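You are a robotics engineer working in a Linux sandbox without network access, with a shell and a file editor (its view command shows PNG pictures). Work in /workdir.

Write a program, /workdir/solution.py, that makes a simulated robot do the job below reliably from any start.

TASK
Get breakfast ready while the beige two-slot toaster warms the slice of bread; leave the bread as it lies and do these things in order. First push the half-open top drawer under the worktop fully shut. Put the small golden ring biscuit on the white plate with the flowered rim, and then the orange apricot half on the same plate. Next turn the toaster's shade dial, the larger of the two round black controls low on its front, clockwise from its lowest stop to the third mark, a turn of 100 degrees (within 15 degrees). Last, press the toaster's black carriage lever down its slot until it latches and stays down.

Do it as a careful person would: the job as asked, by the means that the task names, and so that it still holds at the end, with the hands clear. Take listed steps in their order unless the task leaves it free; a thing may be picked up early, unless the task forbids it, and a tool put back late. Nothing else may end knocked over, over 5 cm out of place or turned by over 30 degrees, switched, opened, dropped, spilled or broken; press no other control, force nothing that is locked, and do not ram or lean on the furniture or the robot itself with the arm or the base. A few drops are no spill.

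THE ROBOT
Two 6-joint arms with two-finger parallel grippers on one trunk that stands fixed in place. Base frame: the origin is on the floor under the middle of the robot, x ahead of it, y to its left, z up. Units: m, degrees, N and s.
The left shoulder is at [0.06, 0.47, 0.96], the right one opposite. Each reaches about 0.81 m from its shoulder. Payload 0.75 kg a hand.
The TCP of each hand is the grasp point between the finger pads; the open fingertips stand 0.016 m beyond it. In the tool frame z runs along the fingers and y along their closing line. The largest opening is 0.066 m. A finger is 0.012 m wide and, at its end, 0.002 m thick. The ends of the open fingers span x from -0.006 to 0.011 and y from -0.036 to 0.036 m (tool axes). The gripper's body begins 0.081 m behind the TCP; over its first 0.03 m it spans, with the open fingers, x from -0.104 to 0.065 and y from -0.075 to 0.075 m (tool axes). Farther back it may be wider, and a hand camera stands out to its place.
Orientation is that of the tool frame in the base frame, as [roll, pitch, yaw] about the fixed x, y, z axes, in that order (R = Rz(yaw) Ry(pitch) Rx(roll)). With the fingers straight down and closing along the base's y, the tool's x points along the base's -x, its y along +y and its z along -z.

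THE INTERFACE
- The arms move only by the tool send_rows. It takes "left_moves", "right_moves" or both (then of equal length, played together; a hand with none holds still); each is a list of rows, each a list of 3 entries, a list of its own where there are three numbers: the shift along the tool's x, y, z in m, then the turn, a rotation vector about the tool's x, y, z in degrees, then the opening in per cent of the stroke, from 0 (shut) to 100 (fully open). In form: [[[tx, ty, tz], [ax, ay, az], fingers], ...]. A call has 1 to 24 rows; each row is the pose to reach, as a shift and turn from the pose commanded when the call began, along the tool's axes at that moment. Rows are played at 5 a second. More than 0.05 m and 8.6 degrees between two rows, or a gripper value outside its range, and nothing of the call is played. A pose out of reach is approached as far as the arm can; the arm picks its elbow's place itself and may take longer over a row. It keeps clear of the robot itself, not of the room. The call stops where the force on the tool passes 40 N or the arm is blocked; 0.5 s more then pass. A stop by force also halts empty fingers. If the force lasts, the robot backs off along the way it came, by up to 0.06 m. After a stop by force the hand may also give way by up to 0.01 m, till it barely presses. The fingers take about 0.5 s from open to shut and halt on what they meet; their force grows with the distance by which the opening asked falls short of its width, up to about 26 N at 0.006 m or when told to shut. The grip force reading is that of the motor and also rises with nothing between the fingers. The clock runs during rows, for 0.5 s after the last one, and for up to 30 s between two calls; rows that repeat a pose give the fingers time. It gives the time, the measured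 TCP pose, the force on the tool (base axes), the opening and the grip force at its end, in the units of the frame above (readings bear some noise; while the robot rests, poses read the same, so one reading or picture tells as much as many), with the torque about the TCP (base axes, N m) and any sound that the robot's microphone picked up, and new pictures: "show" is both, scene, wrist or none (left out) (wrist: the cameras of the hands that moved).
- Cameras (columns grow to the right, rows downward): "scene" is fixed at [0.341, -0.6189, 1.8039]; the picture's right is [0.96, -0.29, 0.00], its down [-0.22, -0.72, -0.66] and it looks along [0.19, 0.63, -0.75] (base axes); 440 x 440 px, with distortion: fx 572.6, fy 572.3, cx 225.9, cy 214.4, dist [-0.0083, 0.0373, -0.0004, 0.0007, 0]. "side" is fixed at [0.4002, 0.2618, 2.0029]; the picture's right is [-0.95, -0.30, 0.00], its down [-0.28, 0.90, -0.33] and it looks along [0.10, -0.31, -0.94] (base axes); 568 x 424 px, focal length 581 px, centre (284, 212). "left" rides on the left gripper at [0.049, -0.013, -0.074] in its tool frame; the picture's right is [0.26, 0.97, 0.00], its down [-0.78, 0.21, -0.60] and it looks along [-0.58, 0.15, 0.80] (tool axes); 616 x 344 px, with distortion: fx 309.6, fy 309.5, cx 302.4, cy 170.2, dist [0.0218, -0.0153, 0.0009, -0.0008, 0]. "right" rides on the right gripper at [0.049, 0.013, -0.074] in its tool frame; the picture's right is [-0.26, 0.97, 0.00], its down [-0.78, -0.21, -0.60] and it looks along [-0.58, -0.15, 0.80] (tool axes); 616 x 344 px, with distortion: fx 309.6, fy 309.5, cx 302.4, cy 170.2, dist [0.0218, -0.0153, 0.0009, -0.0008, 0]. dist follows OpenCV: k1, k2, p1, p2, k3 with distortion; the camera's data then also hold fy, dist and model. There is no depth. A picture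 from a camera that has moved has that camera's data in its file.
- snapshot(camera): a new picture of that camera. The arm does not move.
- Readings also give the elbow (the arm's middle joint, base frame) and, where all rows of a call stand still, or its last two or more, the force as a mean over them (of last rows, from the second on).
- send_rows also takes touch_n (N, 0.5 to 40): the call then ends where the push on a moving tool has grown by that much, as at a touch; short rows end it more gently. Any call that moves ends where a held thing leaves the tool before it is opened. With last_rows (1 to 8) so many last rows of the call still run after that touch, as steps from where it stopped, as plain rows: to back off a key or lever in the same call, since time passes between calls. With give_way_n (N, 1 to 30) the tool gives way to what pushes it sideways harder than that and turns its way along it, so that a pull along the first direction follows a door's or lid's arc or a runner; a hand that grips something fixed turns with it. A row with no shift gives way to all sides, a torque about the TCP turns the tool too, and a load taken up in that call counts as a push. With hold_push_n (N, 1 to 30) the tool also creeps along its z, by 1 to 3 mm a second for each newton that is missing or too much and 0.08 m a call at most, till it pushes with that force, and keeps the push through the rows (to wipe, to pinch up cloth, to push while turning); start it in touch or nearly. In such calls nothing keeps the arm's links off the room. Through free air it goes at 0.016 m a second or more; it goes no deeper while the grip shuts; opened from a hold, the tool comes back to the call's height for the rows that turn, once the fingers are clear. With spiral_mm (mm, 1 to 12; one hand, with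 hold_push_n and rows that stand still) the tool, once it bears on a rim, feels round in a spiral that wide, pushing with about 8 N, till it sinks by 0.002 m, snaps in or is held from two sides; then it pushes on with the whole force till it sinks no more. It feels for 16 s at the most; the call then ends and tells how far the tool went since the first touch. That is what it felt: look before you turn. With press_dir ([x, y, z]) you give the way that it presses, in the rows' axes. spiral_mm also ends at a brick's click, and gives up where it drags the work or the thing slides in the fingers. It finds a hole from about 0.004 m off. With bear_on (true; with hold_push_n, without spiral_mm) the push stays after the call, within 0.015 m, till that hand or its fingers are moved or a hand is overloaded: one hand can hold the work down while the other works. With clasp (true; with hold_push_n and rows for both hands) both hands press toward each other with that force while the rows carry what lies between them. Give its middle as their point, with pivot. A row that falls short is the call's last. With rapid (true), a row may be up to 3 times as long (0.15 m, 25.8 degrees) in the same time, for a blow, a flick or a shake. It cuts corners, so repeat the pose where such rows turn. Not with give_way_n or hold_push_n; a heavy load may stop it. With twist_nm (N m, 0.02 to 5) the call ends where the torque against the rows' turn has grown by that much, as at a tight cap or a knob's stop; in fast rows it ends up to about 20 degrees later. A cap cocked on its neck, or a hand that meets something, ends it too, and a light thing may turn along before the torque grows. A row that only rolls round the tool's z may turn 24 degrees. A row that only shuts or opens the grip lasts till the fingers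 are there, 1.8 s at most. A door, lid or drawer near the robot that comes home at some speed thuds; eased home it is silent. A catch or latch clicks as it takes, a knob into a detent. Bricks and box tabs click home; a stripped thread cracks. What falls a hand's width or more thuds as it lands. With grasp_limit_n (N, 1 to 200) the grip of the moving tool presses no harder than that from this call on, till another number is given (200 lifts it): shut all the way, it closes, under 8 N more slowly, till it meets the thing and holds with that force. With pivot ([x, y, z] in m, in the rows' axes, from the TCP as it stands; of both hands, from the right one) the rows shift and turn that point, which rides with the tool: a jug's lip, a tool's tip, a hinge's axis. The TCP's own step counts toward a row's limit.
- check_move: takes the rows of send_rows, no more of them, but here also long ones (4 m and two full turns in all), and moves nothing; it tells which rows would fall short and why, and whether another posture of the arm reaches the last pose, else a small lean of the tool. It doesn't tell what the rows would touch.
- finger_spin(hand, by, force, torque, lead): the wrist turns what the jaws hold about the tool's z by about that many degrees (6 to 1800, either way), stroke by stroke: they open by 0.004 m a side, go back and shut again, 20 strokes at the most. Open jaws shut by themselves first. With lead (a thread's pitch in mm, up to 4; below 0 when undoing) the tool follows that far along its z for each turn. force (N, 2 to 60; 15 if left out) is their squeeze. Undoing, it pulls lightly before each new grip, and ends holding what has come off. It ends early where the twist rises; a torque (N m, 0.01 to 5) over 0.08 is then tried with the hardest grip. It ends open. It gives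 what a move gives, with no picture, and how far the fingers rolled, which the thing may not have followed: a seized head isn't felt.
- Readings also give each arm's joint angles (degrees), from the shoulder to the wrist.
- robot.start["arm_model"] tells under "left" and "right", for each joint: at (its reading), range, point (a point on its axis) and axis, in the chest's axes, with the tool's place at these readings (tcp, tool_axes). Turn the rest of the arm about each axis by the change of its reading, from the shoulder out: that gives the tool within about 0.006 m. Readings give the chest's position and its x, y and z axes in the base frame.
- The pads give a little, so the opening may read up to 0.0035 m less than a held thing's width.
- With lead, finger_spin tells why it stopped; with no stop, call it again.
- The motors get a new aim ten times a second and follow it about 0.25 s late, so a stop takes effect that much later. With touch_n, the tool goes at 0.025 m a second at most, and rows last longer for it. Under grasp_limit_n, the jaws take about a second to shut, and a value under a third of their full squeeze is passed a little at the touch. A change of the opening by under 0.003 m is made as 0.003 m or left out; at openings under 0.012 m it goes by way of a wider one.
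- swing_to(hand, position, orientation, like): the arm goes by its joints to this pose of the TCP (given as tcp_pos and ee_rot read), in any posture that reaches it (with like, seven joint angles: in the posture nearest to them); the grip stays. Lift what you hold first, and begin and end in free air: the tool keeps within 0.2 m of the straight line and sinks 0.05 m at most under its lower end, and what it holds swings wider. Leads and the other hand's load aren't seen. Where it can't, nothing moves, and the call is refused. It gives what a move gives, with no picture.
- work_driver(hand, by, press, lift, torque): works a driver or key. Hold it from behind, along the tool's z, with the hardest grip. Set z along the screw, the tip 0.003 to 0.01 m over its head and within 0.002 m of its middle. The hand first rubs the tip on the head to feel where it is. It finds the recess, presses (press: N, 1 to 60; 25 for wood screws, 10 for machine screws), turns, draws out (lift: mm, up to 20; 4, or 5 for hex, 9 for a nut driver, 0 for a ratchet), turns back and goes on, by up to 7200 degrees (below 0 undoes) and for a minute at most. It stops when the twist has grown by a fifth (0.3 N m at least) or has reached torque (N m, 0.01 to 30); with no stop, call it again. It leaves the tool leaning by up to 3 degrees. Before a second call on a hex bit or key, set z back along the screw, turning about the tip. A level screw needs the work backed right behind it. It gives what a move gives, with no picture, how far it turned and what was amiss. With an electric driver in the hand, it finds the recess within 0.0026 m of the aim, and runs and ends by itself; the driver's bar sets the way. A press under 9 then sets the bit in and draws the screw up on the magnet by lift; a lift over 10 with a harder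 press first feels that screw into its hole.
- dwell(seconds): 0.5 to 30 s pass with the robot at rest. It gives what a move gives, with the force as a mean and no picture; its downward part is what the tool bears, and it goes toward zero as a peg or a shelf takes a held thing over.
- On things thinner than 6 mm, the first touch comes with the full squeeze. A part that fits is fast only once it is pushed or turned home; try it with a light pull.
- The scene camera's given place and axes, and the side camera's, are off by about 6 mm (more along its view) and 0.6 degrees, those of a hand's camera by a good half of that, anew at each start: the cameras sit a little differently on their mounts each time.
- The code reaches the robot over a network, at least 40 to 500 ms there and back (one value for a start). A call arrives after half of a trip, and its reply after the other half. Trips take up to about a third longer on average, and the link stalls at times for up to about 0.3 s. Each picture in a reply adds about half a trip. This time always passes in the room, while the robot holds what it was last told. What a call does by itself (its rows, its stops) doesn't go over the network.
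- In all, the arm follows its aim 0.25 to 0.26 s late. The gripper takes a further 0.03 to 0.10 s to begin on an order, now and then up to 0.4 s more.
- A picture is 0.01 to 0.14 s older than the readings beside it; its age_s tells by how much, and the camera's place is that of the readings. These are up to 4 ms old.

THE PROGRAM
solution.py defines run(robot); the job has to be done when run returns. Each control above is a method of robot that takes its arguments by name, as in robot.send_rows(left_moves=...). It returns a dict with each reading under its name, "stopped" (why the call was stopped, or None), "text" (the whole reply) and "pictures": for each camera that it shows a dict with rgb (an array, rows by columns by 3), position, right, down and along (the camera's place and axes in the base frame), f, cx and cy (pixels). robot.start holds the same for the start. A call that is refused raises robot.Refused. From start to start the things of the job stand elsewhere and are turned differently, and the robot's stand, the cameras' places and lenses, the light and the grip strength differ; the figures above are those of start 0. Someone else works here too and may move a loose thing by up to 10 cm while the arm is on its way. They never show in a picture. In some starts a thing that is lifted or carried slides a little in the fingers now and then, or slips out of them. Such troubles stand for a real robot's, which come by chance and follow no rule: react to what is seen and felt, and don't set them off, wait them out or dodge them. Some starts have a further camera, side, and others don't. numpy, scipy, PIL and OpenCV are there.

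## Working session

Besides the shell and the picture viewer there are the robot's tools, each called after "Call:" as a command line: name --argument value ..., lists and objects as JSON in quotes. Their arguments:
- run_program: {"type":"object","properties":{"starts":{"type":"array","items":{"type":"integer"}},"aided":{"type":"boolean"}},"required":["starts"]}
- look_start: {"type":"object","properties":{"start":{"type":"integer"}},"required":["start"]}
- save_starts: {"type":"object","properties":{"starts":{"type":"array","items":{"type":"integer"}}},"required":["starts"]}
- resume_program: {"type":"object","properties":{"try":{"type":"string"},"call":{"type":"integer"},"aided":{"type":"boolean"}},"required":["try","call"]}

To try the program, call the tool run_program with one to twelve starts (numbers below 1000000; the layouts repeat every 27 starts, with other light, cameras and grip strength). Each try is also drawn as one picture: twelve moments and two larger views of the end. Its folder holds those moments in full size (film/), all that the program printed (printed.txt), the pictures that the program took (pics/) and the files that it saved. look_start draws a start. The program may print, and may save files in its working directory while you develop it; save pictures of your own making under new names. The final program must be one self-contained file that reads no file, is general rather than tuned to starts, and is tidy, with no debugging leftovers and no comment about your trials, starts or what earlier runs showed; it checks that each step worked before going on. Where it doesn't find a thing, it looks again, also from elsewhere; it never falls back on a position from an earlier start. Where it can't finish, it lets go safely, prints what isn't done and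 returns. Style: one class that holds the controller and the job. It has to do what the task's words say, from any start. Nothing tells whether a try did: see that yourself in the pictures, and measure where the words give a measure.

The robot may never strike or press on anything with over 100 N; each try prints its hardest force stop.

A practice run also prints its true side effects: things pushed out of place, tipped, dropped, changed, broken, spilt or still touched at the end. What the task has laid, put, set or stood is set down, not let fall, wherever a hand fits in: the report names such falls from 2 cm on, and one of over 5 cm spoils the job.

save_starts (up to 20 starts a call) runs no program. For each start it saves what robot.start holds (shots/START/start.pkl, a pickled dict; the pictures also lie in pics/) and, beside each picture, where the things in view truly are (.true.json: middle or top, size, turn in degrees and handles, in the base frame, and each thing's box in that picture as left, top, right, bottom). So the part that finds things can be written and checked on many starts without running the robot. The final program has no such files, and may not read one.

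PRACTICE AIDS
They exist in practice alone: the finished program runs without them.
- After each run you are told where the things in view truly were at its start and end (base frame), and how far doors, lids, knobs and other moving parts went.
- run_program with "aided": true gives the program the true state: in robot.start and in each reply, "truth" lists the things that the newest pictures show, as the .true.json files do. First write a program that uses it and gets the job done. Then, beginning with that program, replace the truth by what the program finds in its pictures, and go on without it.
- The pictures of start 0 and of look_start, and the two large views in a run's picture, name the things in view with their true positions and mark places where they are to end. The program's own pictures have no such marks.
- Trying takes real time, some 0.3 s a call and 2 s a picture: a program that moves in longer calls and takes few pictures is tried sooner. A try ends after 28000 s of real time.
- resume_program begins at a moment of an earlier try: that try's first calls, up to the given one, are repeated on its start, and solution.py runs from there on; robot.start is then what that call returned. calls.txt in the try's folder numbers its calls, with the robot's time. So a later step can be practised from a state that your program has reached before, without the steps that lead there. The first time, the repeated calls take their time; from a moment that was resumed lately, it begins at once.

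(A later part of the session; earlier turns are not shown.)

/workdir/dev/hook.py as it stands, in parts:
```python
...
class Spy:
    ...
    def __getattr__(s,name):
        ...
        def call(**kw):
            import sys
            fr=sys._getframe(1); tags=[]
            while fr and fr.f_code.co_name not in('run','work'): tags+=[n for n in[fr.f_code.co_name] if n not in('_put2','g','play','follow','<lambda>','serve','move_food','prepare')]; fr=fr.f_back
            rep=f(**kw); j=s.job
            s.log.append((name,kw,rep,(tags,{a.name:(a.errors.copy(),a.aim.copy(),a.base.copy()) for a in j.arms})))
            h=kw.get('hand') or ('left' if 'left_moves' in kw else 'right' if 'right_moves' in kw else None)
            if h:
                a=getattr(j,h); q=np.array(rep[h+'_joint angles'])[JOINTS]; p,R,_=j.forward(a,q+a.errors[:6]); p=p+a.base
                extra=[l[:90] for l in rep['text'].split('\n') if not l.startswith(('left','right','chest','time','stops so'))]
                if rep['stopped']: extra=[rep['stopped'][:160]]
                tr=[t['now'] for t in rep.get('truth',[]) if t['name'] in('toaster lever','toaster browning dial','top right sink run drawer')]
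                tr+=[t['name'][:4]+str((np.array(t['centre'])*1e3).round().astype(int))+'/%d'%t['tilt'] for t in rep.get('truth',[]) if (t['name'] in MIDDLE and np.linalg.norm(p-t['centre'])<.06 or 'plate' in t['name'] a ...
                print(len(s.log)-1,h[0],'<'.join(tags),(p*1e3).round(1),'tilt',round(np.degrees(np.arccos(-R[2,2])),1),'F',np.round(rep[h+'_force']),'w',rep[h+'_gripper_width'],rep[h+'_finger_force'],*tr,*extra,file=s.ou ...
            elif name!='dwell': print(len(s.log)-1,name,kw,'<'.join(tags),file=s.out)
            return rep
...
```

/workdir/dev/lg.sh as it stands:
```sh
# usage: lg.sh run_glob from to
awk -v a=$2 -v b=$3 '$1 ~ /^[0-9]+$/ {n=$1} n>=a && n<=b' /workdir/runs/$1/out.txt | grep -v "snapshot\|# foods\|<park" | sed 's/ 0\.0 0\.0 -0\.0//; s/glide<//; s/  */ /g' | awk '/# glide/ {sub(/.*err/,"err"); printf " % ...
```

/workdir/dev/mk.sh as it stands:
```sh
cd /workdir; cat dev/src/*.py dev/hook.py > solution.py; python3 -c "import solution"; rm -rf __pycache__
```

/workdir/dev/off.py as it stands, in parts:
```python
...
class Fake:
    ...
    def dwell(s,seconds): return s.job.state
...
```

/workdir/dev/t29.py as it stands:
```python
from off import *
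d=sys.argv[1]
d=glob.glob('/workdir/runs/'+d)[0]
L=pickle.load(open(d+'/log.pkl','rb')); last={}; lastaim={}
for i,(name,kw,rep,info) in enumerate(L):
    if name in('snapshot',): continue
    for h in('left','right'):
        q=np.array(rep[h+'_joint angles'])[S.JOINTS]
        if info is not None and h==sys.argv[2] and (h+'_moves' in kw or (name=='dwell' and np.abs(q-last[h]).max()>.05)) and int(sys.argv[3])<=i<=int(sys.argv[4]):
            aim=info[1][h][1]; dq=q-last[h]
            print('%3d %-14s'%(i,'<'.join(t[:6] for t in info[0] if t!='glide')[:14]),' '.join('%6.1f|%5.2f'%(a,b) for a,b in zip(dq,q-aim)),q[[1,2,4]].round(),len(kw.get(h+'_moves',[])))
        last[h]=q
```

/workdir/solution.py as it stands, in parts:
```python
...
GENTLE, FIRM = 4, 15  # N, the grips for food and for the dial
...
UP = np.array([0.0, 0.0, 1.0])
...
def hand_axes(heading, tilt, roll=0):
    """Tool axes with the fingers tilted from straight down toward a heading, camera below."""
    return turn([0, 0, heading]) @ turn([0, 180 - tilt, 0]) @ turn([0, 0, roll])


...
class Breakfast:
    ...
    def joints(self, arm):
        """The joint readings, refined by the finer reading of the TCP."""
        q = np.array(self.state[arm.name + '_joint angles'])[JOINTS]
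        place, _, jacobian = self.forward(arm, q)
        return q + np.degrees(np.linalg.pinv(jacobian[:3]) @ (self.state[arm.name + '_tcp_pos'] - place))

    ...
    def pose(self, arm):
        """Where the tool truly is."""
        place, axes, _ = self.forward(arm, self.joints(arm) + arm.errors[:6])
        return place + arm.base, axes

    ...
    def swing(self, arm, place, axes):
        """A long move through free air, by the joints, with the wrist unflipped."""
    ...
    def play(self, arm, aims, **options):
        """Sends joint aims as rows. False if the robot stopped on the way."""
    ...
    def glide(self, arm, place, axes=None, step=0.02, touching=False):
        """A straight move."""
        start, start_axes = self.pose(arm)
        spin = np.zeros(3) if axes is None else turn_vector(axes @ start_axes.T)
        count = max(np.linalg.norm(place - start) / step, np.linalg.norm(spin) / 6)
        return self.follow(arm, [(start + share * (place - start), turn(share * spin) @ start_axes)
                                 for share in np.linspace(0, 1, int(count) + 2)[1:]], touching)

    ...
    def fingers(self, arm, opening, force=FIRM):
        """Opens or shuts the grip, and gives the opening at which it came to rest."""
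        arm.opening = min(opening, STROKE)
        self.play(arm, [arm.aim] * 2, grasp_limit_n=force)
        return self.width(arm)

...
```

Call:
run_program --starts '[0]' --aided true

```text
start 0: the program ran to its end; ended at 148 s after 121 calls; force stops 0; side effects: none; picture: runs/014_start0/film.png
truly, at the start (base frame, m): top right sink run drawer middle [0.732, -0.206, 0.778], slid to 0.09 (shut 0.0, open 0.475); ring biscuit middle [0.696, 0.261, 0.915], turned -159.0 degrees; floral plate middle [0.66, 0.1, 0.92], turned 90.0 degrees; apricot half middle [0.609, -0.094, 0.918], turned 25.0 degrees; toaster browning dial middle [0.692, -0.15, 0.948], turned to 0.0 degrees (shut 0.0, open 250.0); toaster lever middle [0.801, -0.12, 1.036], slid to -0.0 (shut 0.0, open 0.076); tongs middle [0.635, 0.506, 0.925], turned 90.0 degrees
truly, at the end (base frame, m): top right sink run drawer middle [0.822, -0.206, 0.778], slid to 0.0 (shut 0.0, open 0.475); ring biscuit middle [0.642, 0.117, 0.92], turned 178.0 degrees; floral plate middle [0.66, 0.1, 0.92], turned 90.0 degrees; apricot half middle [0.609, -0.094, 0.918], turned 25.0 degrees; toaster browning dial middle [0.692, -0.15, 0.948], turned to 0.0 degrees (shut 0.0, open 250.0); toaster lever middle [0.801, -0.12, 1.036], slid to -0.0 (shut 0.0, open 0.076); waffle iron switch middle [0.76, 0.16, 0.928], slid to -0.0 (shut 0.0, open 0.014); toaster cancel button middle [0.695, -0.09, 0.948], slid to -0.0 (shut 0.0, open 0.002); waffle iron middle [0.88, 0.18, 0.946], turned -90.0 degrees; waffle iron lid middle [0.875, 0.18, 0.991], turned to -0.0 degrees (shut 0.0, open 102.0); toaster middle [0.832, -0.12, 1.005], turned -90.0 degrees; tongs middle [0.635, 0.506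, 0.925], turned 90.0 degrees; slice of bread middle [0.899, -0.165, 1.106]; right hot plate heat dial middle [0.773, 0.525, 0.953], turned to 210.0 degrees (shut 210.0, open 0.0)
truly, parts that move: top right sink run drawer slides from 0 (shut) to 475 (open) mm: 90 at the start, 0 to 90 on the way, 0 at the end; toaster browning dial turns from 0 (shut) to 250 (open) degrees: 0 at the start, 0 to 0 on the way, 0 at the end; toaster lever slides from 0 (shut) to 76 (open) mm: -0 at the start, -0 to -0 on the way, -0 at the end; right hot plate heat dial turns from 210 (shut) to 0 (open) degrees: 210 at the start, 210 to 210 on the way, 210 at the end; waffle iron switch slides from 0 (shut) to 14 (open) mm: -0 at the start, -0 to -0 on the way, -0 at the end; toaster cancel button slides from 0 (shut) to 2 (open) mm: -0 at the start, -0 to -0 on the way, -0 at the end; waffle iron lid turns from 0 (shut) to 102 (open) degrees: -0 at the start, -0 to -0 on the way, -0 at the end; blender speed dial turns from 0 (shut) to 120 (open) degrees: 0 at the start, 0 to 0 on the way, 0 at the end
IDDLE and np.linalg.norm(p-t['centre'])<.06 or 'plate' in t['name'] and 'let_go' in tags)]
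                                                                                  ~^^^^^^^^
KeyError: 'tilt'
```

```bash
cd /workdir/dev; sed -i "s|'/%d'%t\['tilt'\]|'/%d'%t.get('tilt',0)|; s| or 'plate' in t\['name'\] and| or 'floral' in t['name'] and|" hook.py; sh mk.sh; sh lg.sh 014_start0 70 130 170
```

```text
70 r press<shut_drawer [ 557.8 -203.4 828.9] tilt 71.9 F [-17. -3. 5.] w 0.0 5.3 0.0383 0.0 -0.0
71 r press<shut_drawer [ 565.3 -204.5 828.5] tilt 72.0 F [-18. -4. 7.] w 0.0 5.3 0.0313 0.0 -0.0
72 r press<shut_drawer [ 572.9 -204.4 829. ] tilt 71.9 F [-17. -3. 7.] w 0.0 4.7 0.0238 0.0 -0.0
73 r press<shut_drawer [ 580.5 -204.6 829.1] tilt 72.3 F [-16. -6. 6.] w 0.0 5.4 0.0159 0.0 -0.0
74 r press<shut_drawer [ 591.9 -211.7 829.6] tilt 72.2 F [-12. -6. 7.] w 0.0 5.3 heard: click
 # press True err [1.2 0.1 6.5]
78 r swing<station<survey<shut_drawer [ 340.1 -321.2 1000.6] tilt 4.6 F [2. 0. 6.] w 0.0655 0.0
81 r swing<station<survey<shut_drawer [ 357. -205.2 964.5] tilt 14.1 F [-9. -9. -3.] w 0.0655 0.0
84 r swing<station<survey<shut_drawer [ 401.1 -121.6 1072.9] tilt 9.7 F [-16. -18. -13.] w 0.0655 0.0
87 r swing<station<survey<shut_drawer [ 462.9 -194.3 1101.9] tilt 22.7 F [17. 13. 8.] w 0.0655 0.0
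90 r swing<station<survey<shut_drawer [ 305.7 -469.2 1145.8] tilt 4.3 F [11. 1. 8.] w 0.0655 0.1
 # handle_in [ 0.5808 -0.21 0.795 ]
 # overview [[0.7114 0.2743 0.915 ] [[ 0.619 -0.0877 0.9185]]]
 # stance {place=[0.6954 0.2791 0.9276] gap=0.0238 h-17 t35}
92 l swing<look_at<sight_plate [ 549.9 198.4 1077. ] tilt 23.4 F [-18. 10. -8.] w 0.0659 0.1
 # sight_plate [0.6598 0.098 0.931 ]
95 l look_at<sight_food [ 616.7 229.3 1007.1] tilt 27.4 F [-8. 3. 2.] w 0.0659 0.0 err [-0.5 0.9 -5.1]
98 l look_at<sight_food [ 643.2 307.5 1015.6] tilt 28.3 F [-2. 0. -9.] w 0.0659 0.1 err [-0.2 -1.3 3.5]
 # level_near 0.913
 # sight_food [0.692 0.2595 0.913 ]
 # stance {place=[0.6904 0.26 0.9276] gap=0.0193 h-18 t35}
 # plate_stance {place=[0.6339 0.1195 0.9326] gap=0.0154 h-31 t35}
101 l pick [668. 268. 980.5] tilt 34.5 F [-6. 3. 3.] w 0.0659 0.0 err [-0.4 0.6 -2.5]
104 l pick [690.2 258.7 944.5] tilt 35.4 F [-23. 7. -1.] w 0.0659 0.0 ring[696 261 915]/0 err [ 0.1 -1.5 1.3]
105 l pick [690.4 258.6 930.8] tilt 35.3 F [10. -6. 14.] w 0.0659 0.1 ring[696 261 915]/0 err [-0. -0.8 2.6]
106 l settle<pick [690.5 259.3 931.1] tilt 34.8 F [-26. 8. -2.] w 0.0659 0.1 ring[696 261 915]/0 err [ 0.2 -0.6 -1.3]
107 l settle<pick [690.7 260.3 930.7] tilt 34.9 F [17. -7. -2.] w 0.0659 0.1 ring[696 261 915]/0 err [ 0.7 0.5 -0.8]
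108 l fingers<pick [690.9 262.6 930.7] tilt 35.0 F [22. -7. 1.] w 0.0386 2.7 ring[699 262 916]/0
109 l width<fingers<pick [691. 262.6 931.9] tilt 35.1 F [20. -7. -0.] w 0.0386 2.8 ring[699 262 916]/0
 # pick True
110 l settle<carry [691.3 262.6 961.6] tilt 34.9 F [ 4. -1. -7.] w 0.0386 3.0 ring[700 262 945]/0 err [ 0.4 0.1 -4.2]
111 l settle<carry [690.5 262. 967.4] tilt 35.1 F [19. -7. -2.] w 0.0386 3.0 ring[699 261 951]/0 err [-0.2 -0.4 1.4]
112 l width<carry [690.5 262. 967.4] tilt 35.1 F [17. -7. -1.] w 0.0386 3.1 ring[699 261 952]/0
113 l settle<carry [633.6 120. 965.4] tilt 34.8 F [-25. 16. -6.] w 0.0386 2.9 ring[642 118 950]/1 err [-0.3 0.3 0.1]
114 l width<carry [633.9 119.9 966.1] tilt 34.9 F [-24. 15. -6.] w 0.0386 3.3 ring[642 118 950]/1
119 l put [633.8 119.9 943.7] tilt 34.8 F [ 6. -3. 6.] w 0.0386 3.0 ring[642 118 928]/0 err [-0.3 -0.1 -2.9]
120 l put [633.4 118.8 939.3] tilt 34.9 F [ 6. -2. 7.] w 0.0386 2.7 ring[642 117 924]/0 err [-0.1 -0.3 1.4]
Traceback (most recent call last):
 File "solution.py", line 1099, in run
 try: experiment(job)
 ~~~~~~~~~~^^^^^
 File "solution.py", line 1095, in experiment
 def experiment(job): job.work()
 ~~~~~~~~^^
 File "solution.py", line 1039, in work
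 steps[name]()
 ~~~~~~~~~~~^^
 File "solution.py", line 1032, in <lambda>
 'the biscuit onto the plate': lambda: self.serve(BISCUIT),
 ~~~~~~~~~~^^^^^^^^^
 File "solution.py", line 912, in serve
 tried = self.move_food(arm, kind, rough, others)
 File "solution.py", line 902, in move_food
 self.let_go(arm)
 ~~~~~~~~~~~^^^^^
 File "solution.py", line 873, in let_go
 self.fingers(arm, arm.load.width + 0.014, GENTLE)
 ~~~~~~~~~~~~^^^^^^^^^^^^^^^^^^^^^^^^^^^^^^^^^^^^^
 File "solution.py", line 274, in fingers
 self.play(arm, [arm.aim] * 2, grasp_limit_n=force)
 ~~~~~~~~~^^^^^^^^^^^^^^^^^^^^^^^^^^^^^^^^^^^^^^^^^
 File "solution.py", line 205, in play
 self.state = self.robot.send_rows(**{arm.name + '_moves': rows}, **options)
 ~~~~~~~~~~~~~~~~~~~~^^^^^^^^^^^^^^^^^^^^^^^^^^^^^^^^^^^^^^^^^^
 File "solution.py", line 1070, in call
 tr+=[t['name'][:4]+str((np.array(t['centre'])*1e3).round().astype(int))+'/%d'%t['tilt'] for t in rep.get('truth',[]) if (t['name'] in MIDDLE and np.linalg.norm(p-t['cent
 ~^^^^^^^^
KeyError: 'tilt'
```

Call:
run_program --starts '[0]' --aided true

```text
start 0: the program ran to its end; ended at 459 s after 375 calls; force stops 0; side effects: none; picture: runs/015_start0/film.png
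truly, at the start (base frame, m): top right sink run drawer middle [0.732, -0.206, 0.778], slid to 0.09 (shut 0.0, open 0.475); ring biscuit middle [0.696, 0.261, 0.915], turned -159.0 degrees; floral plate middle [0.66, 0.1, 0.92], turned 90.0 degrees; apricot half middle [0.609, -0.094, 0.918], turned 25.0 degrees; toaster browning dial middle [0.692, -0.15, 0.948], turned to 0.0 degrees (shut 0.0, open 250.0); toaster lever middle [0.801, -0.12, 1.036], slid to -0.0 (shut 0.0, open 0.076); tongs middle [0.635, 0.506, 0.925], turned 90.0 degrees
truly, at the end (base frame, m): top right sink run drawer middle [0.822, -0.206, 0.778], slid to 0.0 (shut 0.0, open 0.475); ring biscuit middle [0.641, 0.117, 0.92], turned 179.0 degrees; floral plate middle [0.66, 0.1, 0.92], turned 90.0 degrees; apricot half middle [0.609, -0.094, 0.918], turned 25.0 degrees; toaster browning dial middle [0.692, -0.15, 0.948], turned to 0.0 degrees (shut 0.0, open 250.0); toaster lever middle [0.801, -0.12, 1.036], slid to -0.0 (shut 0.0, open 0.076); tongs middle [0.635, 0.506, 0.925], turned 90.0 degrees
truly, parts that move: top right sink run drawer slides from 0 (shut) to 475 (open) mm: 90 at the start, 0 to 90 on the way, 0 at the end; toaster browning dial turns from 0 (shut) to 250 (open) degrees: 0 at the start, 0 to 0 on the way, 0 at the end; toaster lever slides from 0 (shut) to 76 (open) mm: -0 at the start, -0 to -0 on the way, -0 at the end; right hot plate heat dial turns from 210 (shut) to 0 (open) degrees: 210 at the start, 210 to 210 on the way, 210 at the end; waffle iron switch slides from 0 (shut) to 14 (open) mm: -0 at the start, -0 to -0 on the way, -0 at the end; toaster cancel button slides from 0 (shut) to 2 (open) mm: -0 at the start, -0 to -0 on the way,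 -0 at the end; waffle iron lid turns from 0 (shut) to 102 (open) degrees: -0 at the start, -0 to -0 on the way, -0 at the end; blender speed dial turns from 0 (shut) to 120 (open) degrees: 0 at the start, 0 to 0 on the way, 0 at the end
Stopped: the apricot half did not get onto the plate. Not done: the apricot onto the plate, setting the dial, pressing the lever.
```

```bash
cd /workdir/dev; sh lg.sh 015_start0 119 200 170
```

```text
119 l put [632.7 119. 942.1] tilt 34.7 F [-4. 2. 5.] w 0.0386 3.2 ring[641 118 926]/0 err [-0.4 -0.1 -3.6]
120 l put [633. 118.4 938.4] tilt 34.9 F [ 4. -3. 6.] w 0.0386 3.8 ring[641 117 923]/0 err [ 0.3 -0.8 0.9]
121 l fingers<let_go [633.7 119.4 934.8] tilt 34.9 F [ 6. -4. 7.] w 0.0526 0.0 ring[641 117 920]/0 flor[660 100 920]/0
122 l shift<let_go [628.8 122.1 980.7] tilt 35.1 F [ -0. -0. -10.] w 0.0526 0.1 flor[660 100 920]/0 err [ 0.3 -0.3 2.2] err [0.5 0.1 2.7]
 # overview [[0.6559 0.1333 0.915 ] [[ 0.619 -0.0877 0.9185]]]
 # overview [[ 0.619 -0.0877 0.9185] [[0.6559 0.1333 0.915 ]]]
 # stance {place=[ 0.6062 -0.0749 0.9247] gap=0.0154 h-45 t61}
128 l swing<look_at<sight_plate [ 549.5 199.2 1076.2] tilt 23.4 F [-18. 10. -8.] w 0.0655 0.1
 # sight_plate [0.6602 0.097 0.931 ]
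131 l swing<look_at<sight_food [478.3 -38.1 979.7] tilt 26.5 F [-18. 22. -4.] w 0.0655 0.1
134 l look_at<sight_food [537.5 8.7 999.4] tilt 29.2 F [-0. -1. -5.] w 0.0655 0.0 err [-43.6 42.4 -15.6]
 # level_near 0.907
 # sight_food [ 0.612 -0.1035 0.907 ]
 # stance {gap=-1} err [-0.4 -0.4 1.2]
 # stance {place=[ 0.6052 -0.0972 0.9276] gap=0.0227 h34 t35}
139 r swing<look_at<sight_plate [ 511.7 -60.2 1039.9] tilt 23.5 F [-22. -18. -8.] w 0.0655 0.1
 # sight_plate [0.6602 0.107 0.931 ]
142 r look_at<sight_food [ 531.9 -67.7 1007.2] tilt 27.3 F [26. 22. 8.] w 0.0655 0.1 err [-0.5 0.3 -7.3]
145 r look_at<sight_food [ 580.5 -136.9 1009.9] tilt 27.4 F [-20. -10. -7.] w 0.0655 0.1 err [-0.7 1.1 -4.5]
 # level_near 0.911
 # sight_food [ 0.6033 -0.0942 0.911 ]
 # stance {place=[ 0.6019 -0.0952 0.9276] gap=0.026 h35 t35}
 # plate_stance {gap=-1}
 # relay_stance {place=[ 0.6008 -0.084 0.9276] gap=0.0135 h36 t35}
148 r pick [ 581.9 -106.8 981.5] tilt 35.1 F [24. 16. 4.] w 0.0655 0.0 err [-0.7 1.1 0.3]
 # pick False err [ 0.2 -0.5 4.4]
 # overview [[ 0.619 -0.0877 0.9185] [[0.6559 0.1333 0.915 ]]]
 # stance {place=[ 0.6062 -0.0749 0.9247] gap=0.0154 h-45 t61}
154 l swing<look_at<sight_plate [ 549.7 198.8 1076.4] tilt 23.4 F [-18. 11. -9.] w 0.0655 0.1
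 # sight_plate [0.6582 0.099 0.931 ]
157 l swing<look_at<sight_food [477.7 -39.8 981.9] tilt 26.9 F [-19. 25. -8.] w 0.0655 0.1
160 l look_at<sight_food [537.4 10.2 995.4] tilt 28.7 F [ 8. -8. -1.] w 0.0655 0.0 err [-41.5 41.6 -19.9]
 # level_near 0.9085
 # sight_food [ 0.6099 -0.1014 0.9085]
 # stance {gap=-1} err [-1.3 1. -2.2]
 # stance {place=[ 0.6052 -0.0972 0.9276] gap=0.0227 h34 t35}
165 r swing<look_at<sight_plate [ 511. -58.4 1040.2] tilt 23.4 F [-21. -18. -10.] w 0.0655 0.1
 # sight_plate [0.6612 0.105 0.931 ]
168 r look_at<sight_food [ 536.1 -72.3 1011.8] tilt 27.6 F [26. 22. 7.] w 0.0655 0.1 err [ 0.3 -0.4 -2.9]
171 r look_at<sight_food [ 583.4 -140.3 1013. ] tilt 27.9 F [-16. -8. -5.] w 0.0655 0.1 err [-0.9 1.6 -2.3]
 # level_near 0.9115
 # sight_food [ 0.6028 -0.0942 0.9115]
 # stance {place=[ 0.6014 -0.0952 0.9276] gap=0.0264 h35 t35}
 # plate_stance {gap=-1}
 # relay_stance {place=[ 0.6008 -0.086 0.9276] gap=0.0139 h35 t35}
174 r pick [ 583.5 -109.2 981.7] tilt 34.8 F [25. 16. 4.] w 0.0655 0.0 err [ 1. -0.5 0.2]
 # pick False err [-0. -0.7 3.6]
 # overview [[ 0.6189 -0.0877 0.9185] [[0.6558 0.1335 0.915 ]]]
 # stance {place=[ 0.6061 -0.0749 0.9247] gap=0.0154 h-45 t61}
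180 l swing<look_at<sight_plate [ 549.3 198.2 1077. ] tilt 23.4 F [-18. 10. -9.] w 0.0655 0.0
 # sight_plate [0.6592 0.098 0.931 ]
183 l swing<look_at<sight_food [478.7 -39.3 981.4] tilt 26.9 F [-19. 25. -8.] w 0.0655 0.1
186 l look_at<sight_food [535.9 10.1 996.1] tilt 28.5 F [-8. 6. -8.] w 0.0655 0.0 err [-43.5 43. -19.2]
 # level_near 0.9075
 # sight_food [ 0.6111 -0.1028 0.9075]
 # stance {gap=-1} err [-0.4 -0.6 -2.6]
 # stance {place=[ 0.6052 -0.0972 0.9276] gap=0.0227 h34 t35}
191 r swing<look_at<sight_plate [ 510.7 -59.2 1039.3] tilt 23.4 F [-20. -18. -9.] w 0.0655 0.0
 # sight_plate [0.6622 0.105 0.931 ]
194 r look_at<sight_food [ 536.2 -71.7 1011. ] tilt 27.7 F [26. 22. 8.] w 0.0655 0.0 err [ 0.6 -0.4 -4.4]
197 r look_at<sight_food [ 583.4 -140.6 1011.8] tilt 27.7 F [-22. -10. -10.] w 0.0655 0.0 err [-0.5 0.2 -3.5]
 # level_near 0.911
 # sight_food [ 0.6031 -0.0943 0.911 ]
 # stance {place=[ 0.6017 -0.0953 0.9276] gap=0.0262 h35 t35}
 # plate_stance {gap=-1}
 # relay_stance {place=[ 0.6008 -0.086 0.9276] gap=0.0142 h35 t35}
200 r pick [ 583.5 -108.5 983.3] tilt 35.2 F [24. 14. 4.] w 0.0655 0.1 err [0.4 0.2 1.6]
```

```bash
cd /workdir/dev; cat > exp1.py <<'E'

def experiment(job):
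    a=job.left
    def show(tag):
        q=job.joints(a); print(tag,(job.pose(a)[0]*1e3).round(1),(q-a.aim).round(2),job.state['left_force'],round(job.state['time'],1),file=SPY.out)
    ax=hand_axes(-20,35); p=np.array([0.66,0.28,1.0])
    job.swing(a,p,ax); show('S swing')
    job.glide(a,p-0.02*UP,ax,0.005,True); show('S down')
    for i in range(8): job.play(a,[a.aim]); show('S still1')
    for i in range(4): job.state=job.robot.dwell(seconds=1); show('S dwell')
    for i in range(4): job.play(a,[a.aim]*6); show('S still6')
    for w in (0.04,0.066,0.04,0.066): job.fingers(a,w,GENTLE); show('S fing')
    for i in range(4):
        job.glide(a,p,ax,0.005,True); show('S up')
        job.play(a,[a.aim]); show('S still1')
        job.glide(a,p-0.02*UP,ax,0.005,True); show('S down')
        job.play(a,[a.aim]); show('S still1')
E
cat src/*.py hook.py exp1.py > ../solution.py
```

```text
(no output)
```

Call:
run_program --starts '[0]' --aided true

```text
start 0: the program ran to its end; ended at 55 s after 38 calls; force stops 0; side effects: none; picture: runs/016_start0/film.png
truly, at the start (base frame, m): top right sink run drawer middle [0.732, -0.206, 0.778], slid to 0.09 (shut 0.0, open 0.475); ring biscuit middle [0.696, 0.261, 0.915], turned -159.0 degrees; floral plate middle [0.66, 0.1, 0.92], turned 90.0 degrees; apricot half middle [0.609, -0.094, 0.918], turned 25.0 degrees; toaster browning dial middle [0.692, -0.15, 0.948], turned to 0.0 degrees (shut 0.0, open 250.0); toaster lever middle [0.801, -0.12, 1.036], slid to -0.0 (shut 0.0, open 0.076); tongs middle [0.635, 0.506, 0.925], turned 90.0 degrees
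truly, at the end (base frame, m): top right sink run drawer middle [0.732, -0.206, 0.778], slid to 0.09 (shut 0.0, open 0.475); ring biscuit middle [0.696, 0.261, 0.915], turned -159.0 degrees; floral plate middle [0.66, 0.1, 0.92], turned 90.0 degrees; apricot half middle [0.609, -0.094, 0.918], turned 25.0 degrees; toaster browning dial middle [0.692, -0.15, 0.948], turned to 0.0 degrees (shut 0.0, open 250.0); toaster lever middle [0.801, -0.12, 1.036], slid to -0.0 (shut 0.0, open 0.076); waffle iron switch middle [0.76, 0.16, 0.928], slid to -0.0 (shut 0.0, open 0.014); tongs middle [0.635, 0.506, 0.925], turned 90.0 degrees; waffle iron lid middle [0.875, 0.18, 0.991], turned to -0.0 degrees (shut 0.0, open 102.0); waffle iron middle [0.88, 0.18, 0.946], turned -90.0 degrees; right hot plate heat dial middle [0.773, 0.525, 0.953], turned to 210.0 degrees (shut 210.0, open 0.0); white enamel pot middle [0.92, 0.525, 1.032], turned -180.0 degrees; toaster cancel button middle [0.695, -0.09, 0.948], slid to -0.0 (shut 0.0, open 0.002); toaster middle [0.832, -0.12, 1.005], turned -90.0 degrees; hot plate middle [0.915, 0.64, 0.952], turned -90.0 degrees
truly, parts that move: top right sink run drawer slides from 0 (shut) to 475 (open) mm: 90 at the start, 90 to 90 on the way, 90 at the end; toaster browning dial turns from 0 (shut) to 250 (open) degrees: 0 at the start, 0 to 0 on the way, 0 at the end; toaster lever slides from 0 (shut) to 76 (open) mm: -0 at the start, -0 to -0 on the way, -0 at the end; waffle iron switch slides from 0 (shut) to 14 (open) mm: -0 at the start, -0 to -0 on the way, -0 at the end; waffle iron lid turns from 0 (shut) to 102 (open) degrees: -0 at the start, -0 to -0 on the way, -0 at the end; right hot plate heat dial turns from 210 (shut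) to 0 (open) degrees: 210 at the start, 210 to 210 on the way, 210 at the end; toaster cancel button slides from 0 (shut) to 2 (open) mm: -0 at the start, -0 to -0 on the way, -0 at the end
```

```bash
cd /workdir; grep "^S " runs/016_start0/out.txt | sed 's/  */ /g'
```

```text
S swing [656.3 283.4 988.5] [-0.16 0.37 0.83 -0.16 0.74 0.09] [-20.3, 7.0, -2.9] 2.0
S down [659.3 280. 977.5] [-0.12 0.69 -0.46 -0.27 1.04 0.09] [4.9, -0.9, 5.5] 3.3
S still1 [659.2 279.9 977.2] [-0.11 0.67 -0.36 -0.27 0.94 0.09] [4.9, -1.1, 6.2] 4.2
S still1 [658.9 280. 976.9] [-0.11 0.65 -0.31 -0.27 0.99 0.09] [2.8, -0.3, 4.7] 5.0
S still1 [658.8 279.9 976.5] [-0.1 0.68 -0.29 -0.26 0.99 0.09] [2.6, 0.1, 4.5] 6.0
S still1 [658.9 280. 976. ] [-0.11 0.73 -0.29 -0.27 0.98 0.09] [3.0, -1.1, 5.5] 6.9
S still1 [658.9 280. 975.7] [-0.11 0.74 -0.25 -0.27 0.93 0.09] [1.5, -0.1, 4.3] 7.8
S still1 [658.8 279.9 975.5] [-0.1 0.75 -0.24 -0.26 0.93 0.09] [1.5, 0.3, 3.9] 8.6
S still1 [659.1 279.3 975.4] [-0.05 0.76 -0.18 -0.25 0.71 0.09] [6.3, -1.0, 6.3] 9.7
S still1 [659.4 278.8 974.8] [ 0.01 0.77 -0.03 -0.36 0.37 0.19] [8.1, -1.6, 5.5] 10.5
S dwell [659.4 278.5 974.2] [ 0.03 0.8 0.05 -0.36 0.24 0.19] [4.9, -1.3, 5.3] 12.2
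S dwell [659.2 278.4 973.7] [ 0.05 0.82 0.08 -0.35 0.26 0.19] [3.6, -0.4, 4.7] 13.9
S dwell [659.1 278.4 973.1] [ 0.05 0.84 0.14 -0.35 0.22 0.19] [4.0, -0.3, 4.0] 15.6
S dwell [659. 278.3 972.7] [ 0.07 0.87 0.16 -0.37 0.23 0.19] [3.1, 0.2, 2.5] 17.3
S still6 [658.7 278.2 972.6] [ 0.08 0.83 0.23 -0.37 0.23 0.19] [1.4, -0.4, 1.8] 19.2
S still6 [658.6 278.2 972.2] [ 0.09 0.84 0.29 -0.37 0.19 0.19] [5.7, -1.6, 3.3] 21.1
S still6 [658.7 278.1 971.6] [ 0.09 0.9 0.28 -0.37 0.16 0.19] [5.0, -1.7, 3.5] 23.0
S still6 [658.6 278.1 971.2] [ 0.09 0.91 0.33 -0.36 0.13 0.19] [2.4, -0.5, 1.8] 24.9
S fing [658.1 277.1 970.3] [ 0.08 0.87 0.59 0.13 -0.12 -0.11] [7.5, -2.3, 3.6] 27.6
S fing [658. 277.2 970. ] [ 0.07 0.88 0.61 0.15 -0.11 -0.21] [7.4, -3.0, 3.7] 28.9
S fing [658.2 277.9 969.8] [ 0.05 0.9 0.61 -0.05 -0.11 -0.01] [-9.9, 2.9, -2.7] 31.8
S fing [658.2 277.9 969.6] [ 0.05 0.91 0.62 -0.05 -0.11 -0.01] [8.7, -2.1, 3.3] 33.1
S up [660.3 280.4 998.6] [ 0.14 2.82 0.97 0.06 -0.3 -0.03] [0.2, -0.9, -8.8] 35.4
S still1 [660.5 280.4 999. ] [ 0.16 2.83 0.9 -0.04 -0.3 -0.03] [1.2, -0.8, -8.2] 36.3
S down [659.9 281.1 978.1] [ 0.13 0.39 -0.14 -0.46 0.55 0.49] [3.7, -0.4, 6.9] 38.0
S still1 [659.8 281.1 977.7] [ 0.13 0.39 -0.07 -0.46 0.5 0.49] [3.1, -1.5, 6.5] 38.9
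S up [660.2 279.9 999.1] [ 0.12 3.04 0.39 -0.14 0.37 -0.02] [-0.3, -0.9, -8.3] 40.8
S still1 [660.3 279.9 999.7] [ 0.11 3.01 0.36 -0.14 0.35 -0.02] [0.4, -0.5, -9.0] 41.7
S down [660.3 280.5 981. ] [ 0.08 2.9 -0.11 -0.21 0.29 -0.05] [25.7, -7.8, 2.7] 43.4
S still1 [660.2 280.5 981.1] [ 0.08 2.86 -0.06 -0.2 0.26 -0.05] [25.1, -7.5, 2.2] 44.3
S up [ 660.4 280.6 1000.4] [ 0.05 2.78 0.73 -0.35 -0.06 0.24] [-1.7, 1.0, -9.3] 46.0
S still1 [ 660.4 280.5 1001.1] [ 0.06 2.72 0.72 -0.35 -0.08 0.24] [-1.3, 1.4, -8.6] 46.9
S down [659.3 280.1 977.3] [ 0.04 0.38 0. -0.06 0.48 -0.01] [3.8, -1.2, 6.2] 48.9
S still1 [659.3 280.2 976.8] [ 0.03 0.42 0.01 -0.06 0.48 -0.01] [1.8, -1.4, 5.9] 49.8
S up [660.4 280.8 998.3] [-0.01 2.75 1.18 0.05 -0.54 -0.13] [0.2, 0.2, -9.3] 51.7
S still1 [660.3 280.6 999.1] [ 0.01 2.71 1.12 0.05 -0.47 -0.13] [1.7, 1.5, -7.7] 52.6
S down [659.8 280.1 978.5] [-0.01 0.38 -0.17 -0.16 0.52 -0.11] [3.8, -0.8, 5.8] 54.3
S still1 [659.7 280.1 978.1] [-0. 0.38 -0.11 -0.16 0.47 -0.11] [3.4, -1.0, 6.4] 55.2
```

```bash
cd /workdir/dev; python3 t29.py 015_start0 left 92 124; sh lg.sh 015_start0 92 119 170; python3 t29.py 015_start0 right 138 175
```

```text
 94 look<look_a<si    0.0|-0.02    0.3| 0.56   -0.6| 0.32    0.3| 0.06   -0.1| 0.47   -0.3|-0.01 [25. 54. 74.] 0
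 96 look_a<sight_    -4.6| 0.15    6.3| 0.00    3.8| 0.56   -3.9| 0.35  -14.2|-0.02    8.5|-0.34 [31. 58. 60.] 5
 97 look<look_a<si    0.0| 0.15    0.2| 0.20    0.0| 0.56   -0.2| 0.15    0.0|-0.02    0.3|-0.04 [32. 58. 60.] 0
 99 look_a<sight_    -9.6| 0.17   -0.6| 0.20    0.4| 0.99    5.2|-0.04   -0.2|-0.33  -11.2|-0.07 [31. 59. 60.] 4
100 look<look_a<si   -0.1| 0.07    0.0| 0.20    0.0| 0.99    0.0|-0.04    0.0|-0.33    0.0|-0.07 [31. 59. 60.] 0
102 pick              3.6|-0.14    4.6| 0.58    0.3|-0.34   -2.1| 0.06  -11.4| 0.87    4.0|-0.20 [36. 59. 48.] 4
103 look<pick         0.0|-0.14    0.0| 0.58    0.0|-0.34    0.0| 0.06   -0.1| 0.77    0.0|-0.20 [36. 59. 48.] 0
105 pick              0.1|-0.05    6.7| 0.58   -4.6| 0.23    0.2|-0.22   -3.2| 0.40   -0.2|-0.01 [42. 54. 45.] 5
106 pick              0.0| 0.02    0.0| 0.18    2.7|-0.22    0.2|-0.05   -2.3| 0.43    0.0|-0.09 [42. 57. 43.] 6
107 settle<pick       0.0| 0.10    0.0| 0.37   -0.3| 0.91   -0.3|-0.02    0.8|-0.24    0.1|-0.07 [42. 57. 44.] 4
108 settle<pick       0.0| 0.20    0.0| 0.23   -0.1| 1.19    0.1|-0.29    0.1|-0.20    0.3| 0.25 [42. 57. 44.] 4
109 finger<pick       0.0| 0.20    0.2| 0.43   -0.4| 0.79    0.0|-0.29    0.1|-0.10    0.0| 0.25 [42. 56. 44.] 2
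110 width<finger<p    0.0| 0.20    0.0| 0.43    0.0| 0.79    0.0|-0.29    0.1| 0.00    0.0| 0.25 [42. 56. 44.] 1
111 settle<carry     -0.1| 0.10   -0.5| 3.05   -5.3| 0.78    0.5| 0.18    6.0|-0.05   -0.4|-0.12 [42. 51. 50.] 5
112 width<carry       0.0| 0.10    0.0| 3.05   -0.1| 0.68    0.0| 0.18    0.0|-0.05    0.0|-0.12 [42. 51. 50.] 1
113 settle<carry     13.3|-0.01    1.7| 0.11   -3.2| 1.44   -0.8|-0.28    1.1|-0.40    0.7| 0.24 [44. 48. 51.] 12
114 width<carry       0.0|-0.01    0.1| 0.21   -0.1| 1.34    0.0|-0.28    0.1|-0.30    0.0| 0.24 [44. 48. 51.] 1
117 look              0.0|-0.01    0.0| 0.21    0.0| 1.34   -0.1|-0.38    0.0|-0.30    0.0| 0.24 [44. 48. 51.] 0
119 put              -0.1| 0.21    0.7| 0.43    2.9| 0.10    0.5|-0.25   -3.4| 0.33   -0.3| 0.38 [44. 50. 48.] 5
120 put               0.0| 0.21    0.1| 0.59    0.6|-0.40    0.1| 0.06   -0.9| 0.78   -0.7|-0.18 [44. 51. 47.] 3
121 finger<let_go    -0.1| 0.11    0.1| 0.69    0.5| 0.10    0.0| 0.06   -0.6| 0.18    0.2| 0.02 [45. 52. 46.] 2
122 shift<let_go      0.0| 0.11   -2.4| 2.89   -4.3| 1.10    0.1| 0.16    6.5|-0.20   -0.3|-0.27 [42. 47. 53.] 7
123 shift<park       -0.1| 0.01  -20.4| 2.82   26.4|-0.34    0.3| 0.42   -6.2| 0.65   -0.2|-0.31 [22. 74. 46.] 6
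124 finger<park       0.0| 0.01   -0.1| 2.72    0.3|-0.04   -0.1| 0.32   -0.1| 0.55    0.0|-0.31 [22. 74. 46.] 2

 # overview [[0.7114 0.2743 0.915 ] [[ 0.619 -0.0878 0.9185]]]
 # stance {place=[0.6954 0.2791 0.9276] gap=0.0238 h-17 t35}
93 l swing<look_at<sight_plate [ 548.6 198.2 1076.2] tilt 23.2 F [-18. 10. -8.] w 0.0659 0.1
 # sight_plate [0.6592 0.098 0.931 ]
96 l look_at<sight_food [ 616.1 228.2 1010.1] tilt 27.9 F [-0. 1. 5.] w 0.0659 0.0 err [-1.1 0.2 -2.1]
99 l look_at<sight_food [ 643.7 308.2 1011.6] tilt 28.0 F [-16. 3. -4.] w 0.0659 0.0 err [ 0.4 -0.5 -0.6]
 # level_near 0.9115
 # sight_food [0.6926 0.2593 0.9115]
 # stance {place=[0.6909 0.2599 0.9276] gap=0.0194 h-18 t35}
 # plate_stance {place=[0.6332 0.1195 0.9326] gap=0.0154 h-31 t35}
102 l pick [669.2 267.8 980.5] tilt 34.4 F [0. 0. 6.] w 0.0659 0.0 err [ 0.1 0.5 -1.2]
105 l pick [692.8 257.9 944.6] tilt 35.6 F [-2. 1. 4.] w 0.0659 0.1 ring[696 261 915]/0 err [ 2. -1.4 2.5]
106 l pick [689.9 258.4 929.8] tilt 35.2 F [ 5. -2. 12.] w 0.0659 0.1 ring[696 261 915]/0 err [-0.6 -1.2 3.3]
107 l settle<pick [689. 259.5 930.3] tilt 34.7 F [-11. 4. 0.] w 0.0659 0.1 ring[696 261 915]/0 err [-1.7 -0.2 -1.3]
108 l settle<pick [689. 259.2 930.8] tilt 34.7 F [-17. 6. 1.] w 0.0659 0.0 ring[696 261 915]/0 err [-1.7 -0.1 -0.9]
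109 l fingers<pick [690. 258.9 931.2] tilt 34.8 F [-17. 6. -0.] w 0.0386 3.6 ring[698 260 916]/0
110 l width<fingers<pick [689.7 259. 931. ] tilt 34.7 F [-16. 4. 0.] w 0.0386 3.9 ring[698 260 916]/0
 # pick True
111 l settle<carry [690.2 258.6 963. ] tilt 34.5 F [ 0. -0. -8.] w 0.0386 3.7 ring[698 259 947]/0 err [ 0.3 -0.5 -2.1]
112 l width<carry [690.5 258.5 963.7] tilt 34.6 F [-0. -0. -9.] w 0.0386 3.6 ring[699 259 948]/0
113 l settle<carry [632. 119.4 965. ] tilt 35.0 F [-24. 16. -4.] w 0.0386 3.6 ring[640 118 949]/0 err [-1.2 0.4 -0.3]
114 l width<carry [632.1 119.4 964.4] tilt 34.9 F [-23. 14. -5.] w 0.0386 3.6 ring[640 118 949]/0
119 l put [632.7 119. 942.1] tilt 34.7 F [-4. 2. 5.] w 0.0386 3.2 ring[641 118 926]/0 err [-0.4 -0.1 -3.6]

140 look<look_a<si    0.0|-0.09    0.1| 0.25   -0.1| 1.25    0.1|-0.09    0.0| 0.01   -0.1| 0.07 [45. 27. 87.] 0
142 look_a<sight_    -0.8| 0.11   -4.7| 2.66   16.1| 0.40   -3.2| 0.32  -15.1| 0.04    7.2|-0.32 [40. 44. 72.] 3
143 look<look_a<si    0.0| 0.11   -0.2| 2.46    0.1| 0.50    0.0| 0.32   -0.1|-0.06    0.0|-0.32 [40. 44. 71.] 0
145 look_a<sight_    -9.1| 0.15   -0.3| 0.65    0.3| 0.86    4.5|-0.30    0.1| 0.02   -9.1| 0.43 [40. 44. 72.] 4
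146 look<look_a<si    0.0| 0.15    0.0| 0.65   -0.1| 0.76    0.0|-0.30    0.0| 0.02    0.0| 0.43 [40. 44. 72.] 0
148 pick              2.8|-0.02   -2.2| 2.61   12.1| 0.38   -2.0|-0.09  -17.6| 0.04    2.9|-0.12 [37. 56. 54.] 4
149 look<pick         0.0|-0.02   -0.1| 2.51    0.1| 0.48    0.0|-0.09    0.0| 0.04    0.0|-0.12 [37. 56. 54.] 0
151 shift<park       -0.1|-0.13  -19.2| 2.24   23.0| 0.18    0.2| 0.12   -4.3| 0.17   -0.2|-0.34 [18. 79. 50.] 6
158 look<look_a<si    0.0| 0.02   -0.1| 0.91    0.0| 0.09    0.0|-0.04    0.0| 0.01    0.0| 0.01 [-20.  94. 105.] 0
166 look<look_a<si    0.0|-0.18    0.0| 0.95    0.0|-0.25    0.0| 0.01   -0.1| 0.80    0.0| 0.17 [45. 26. 87.] 0
168 look_a<sight_    -1.5| 0.03   -5.4| 2.70   16.8| 0.09   -3.2| 0.37  -15.4| 0.30    7.1|-0.46 [40. 43. 72.] 3
169 look<look_a<si    0.0| 0.03    0.0| 2.70    0.0| 0.09   -0.2| 0.17    0.0| 0.30    0.1|-0.36 [40. 43. 72.] 0
171 look_a<sight_    -8.9| 0.18   -0.7| 0.67    1.1| 0.76    4.6|-0.16   -0.7|-0.03   -9.5| 0.18 [39. 44. 71.] 4
172 look<look_a<si    0.0| 0.18    0.1| 0.77   -0.1| 0.66    0.0|-0.16    0.0|-0.03    0.0| 0.18 [39. 44. 71.] 0
174 pick              2.9|-0.19   -1.9| 2.89   11.7|-0.30   -1.8| 0.16  -16.8| 0.70    3.4|-0.17 [38. 55. 54.] 4
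175 look<pick         0.1|-0.09   -0.1| 2.79    0.2|-0.10   -0.2|-0.04   -0.3| 0.40    0.0|-0.17 [37. 56. 54.] 0
```

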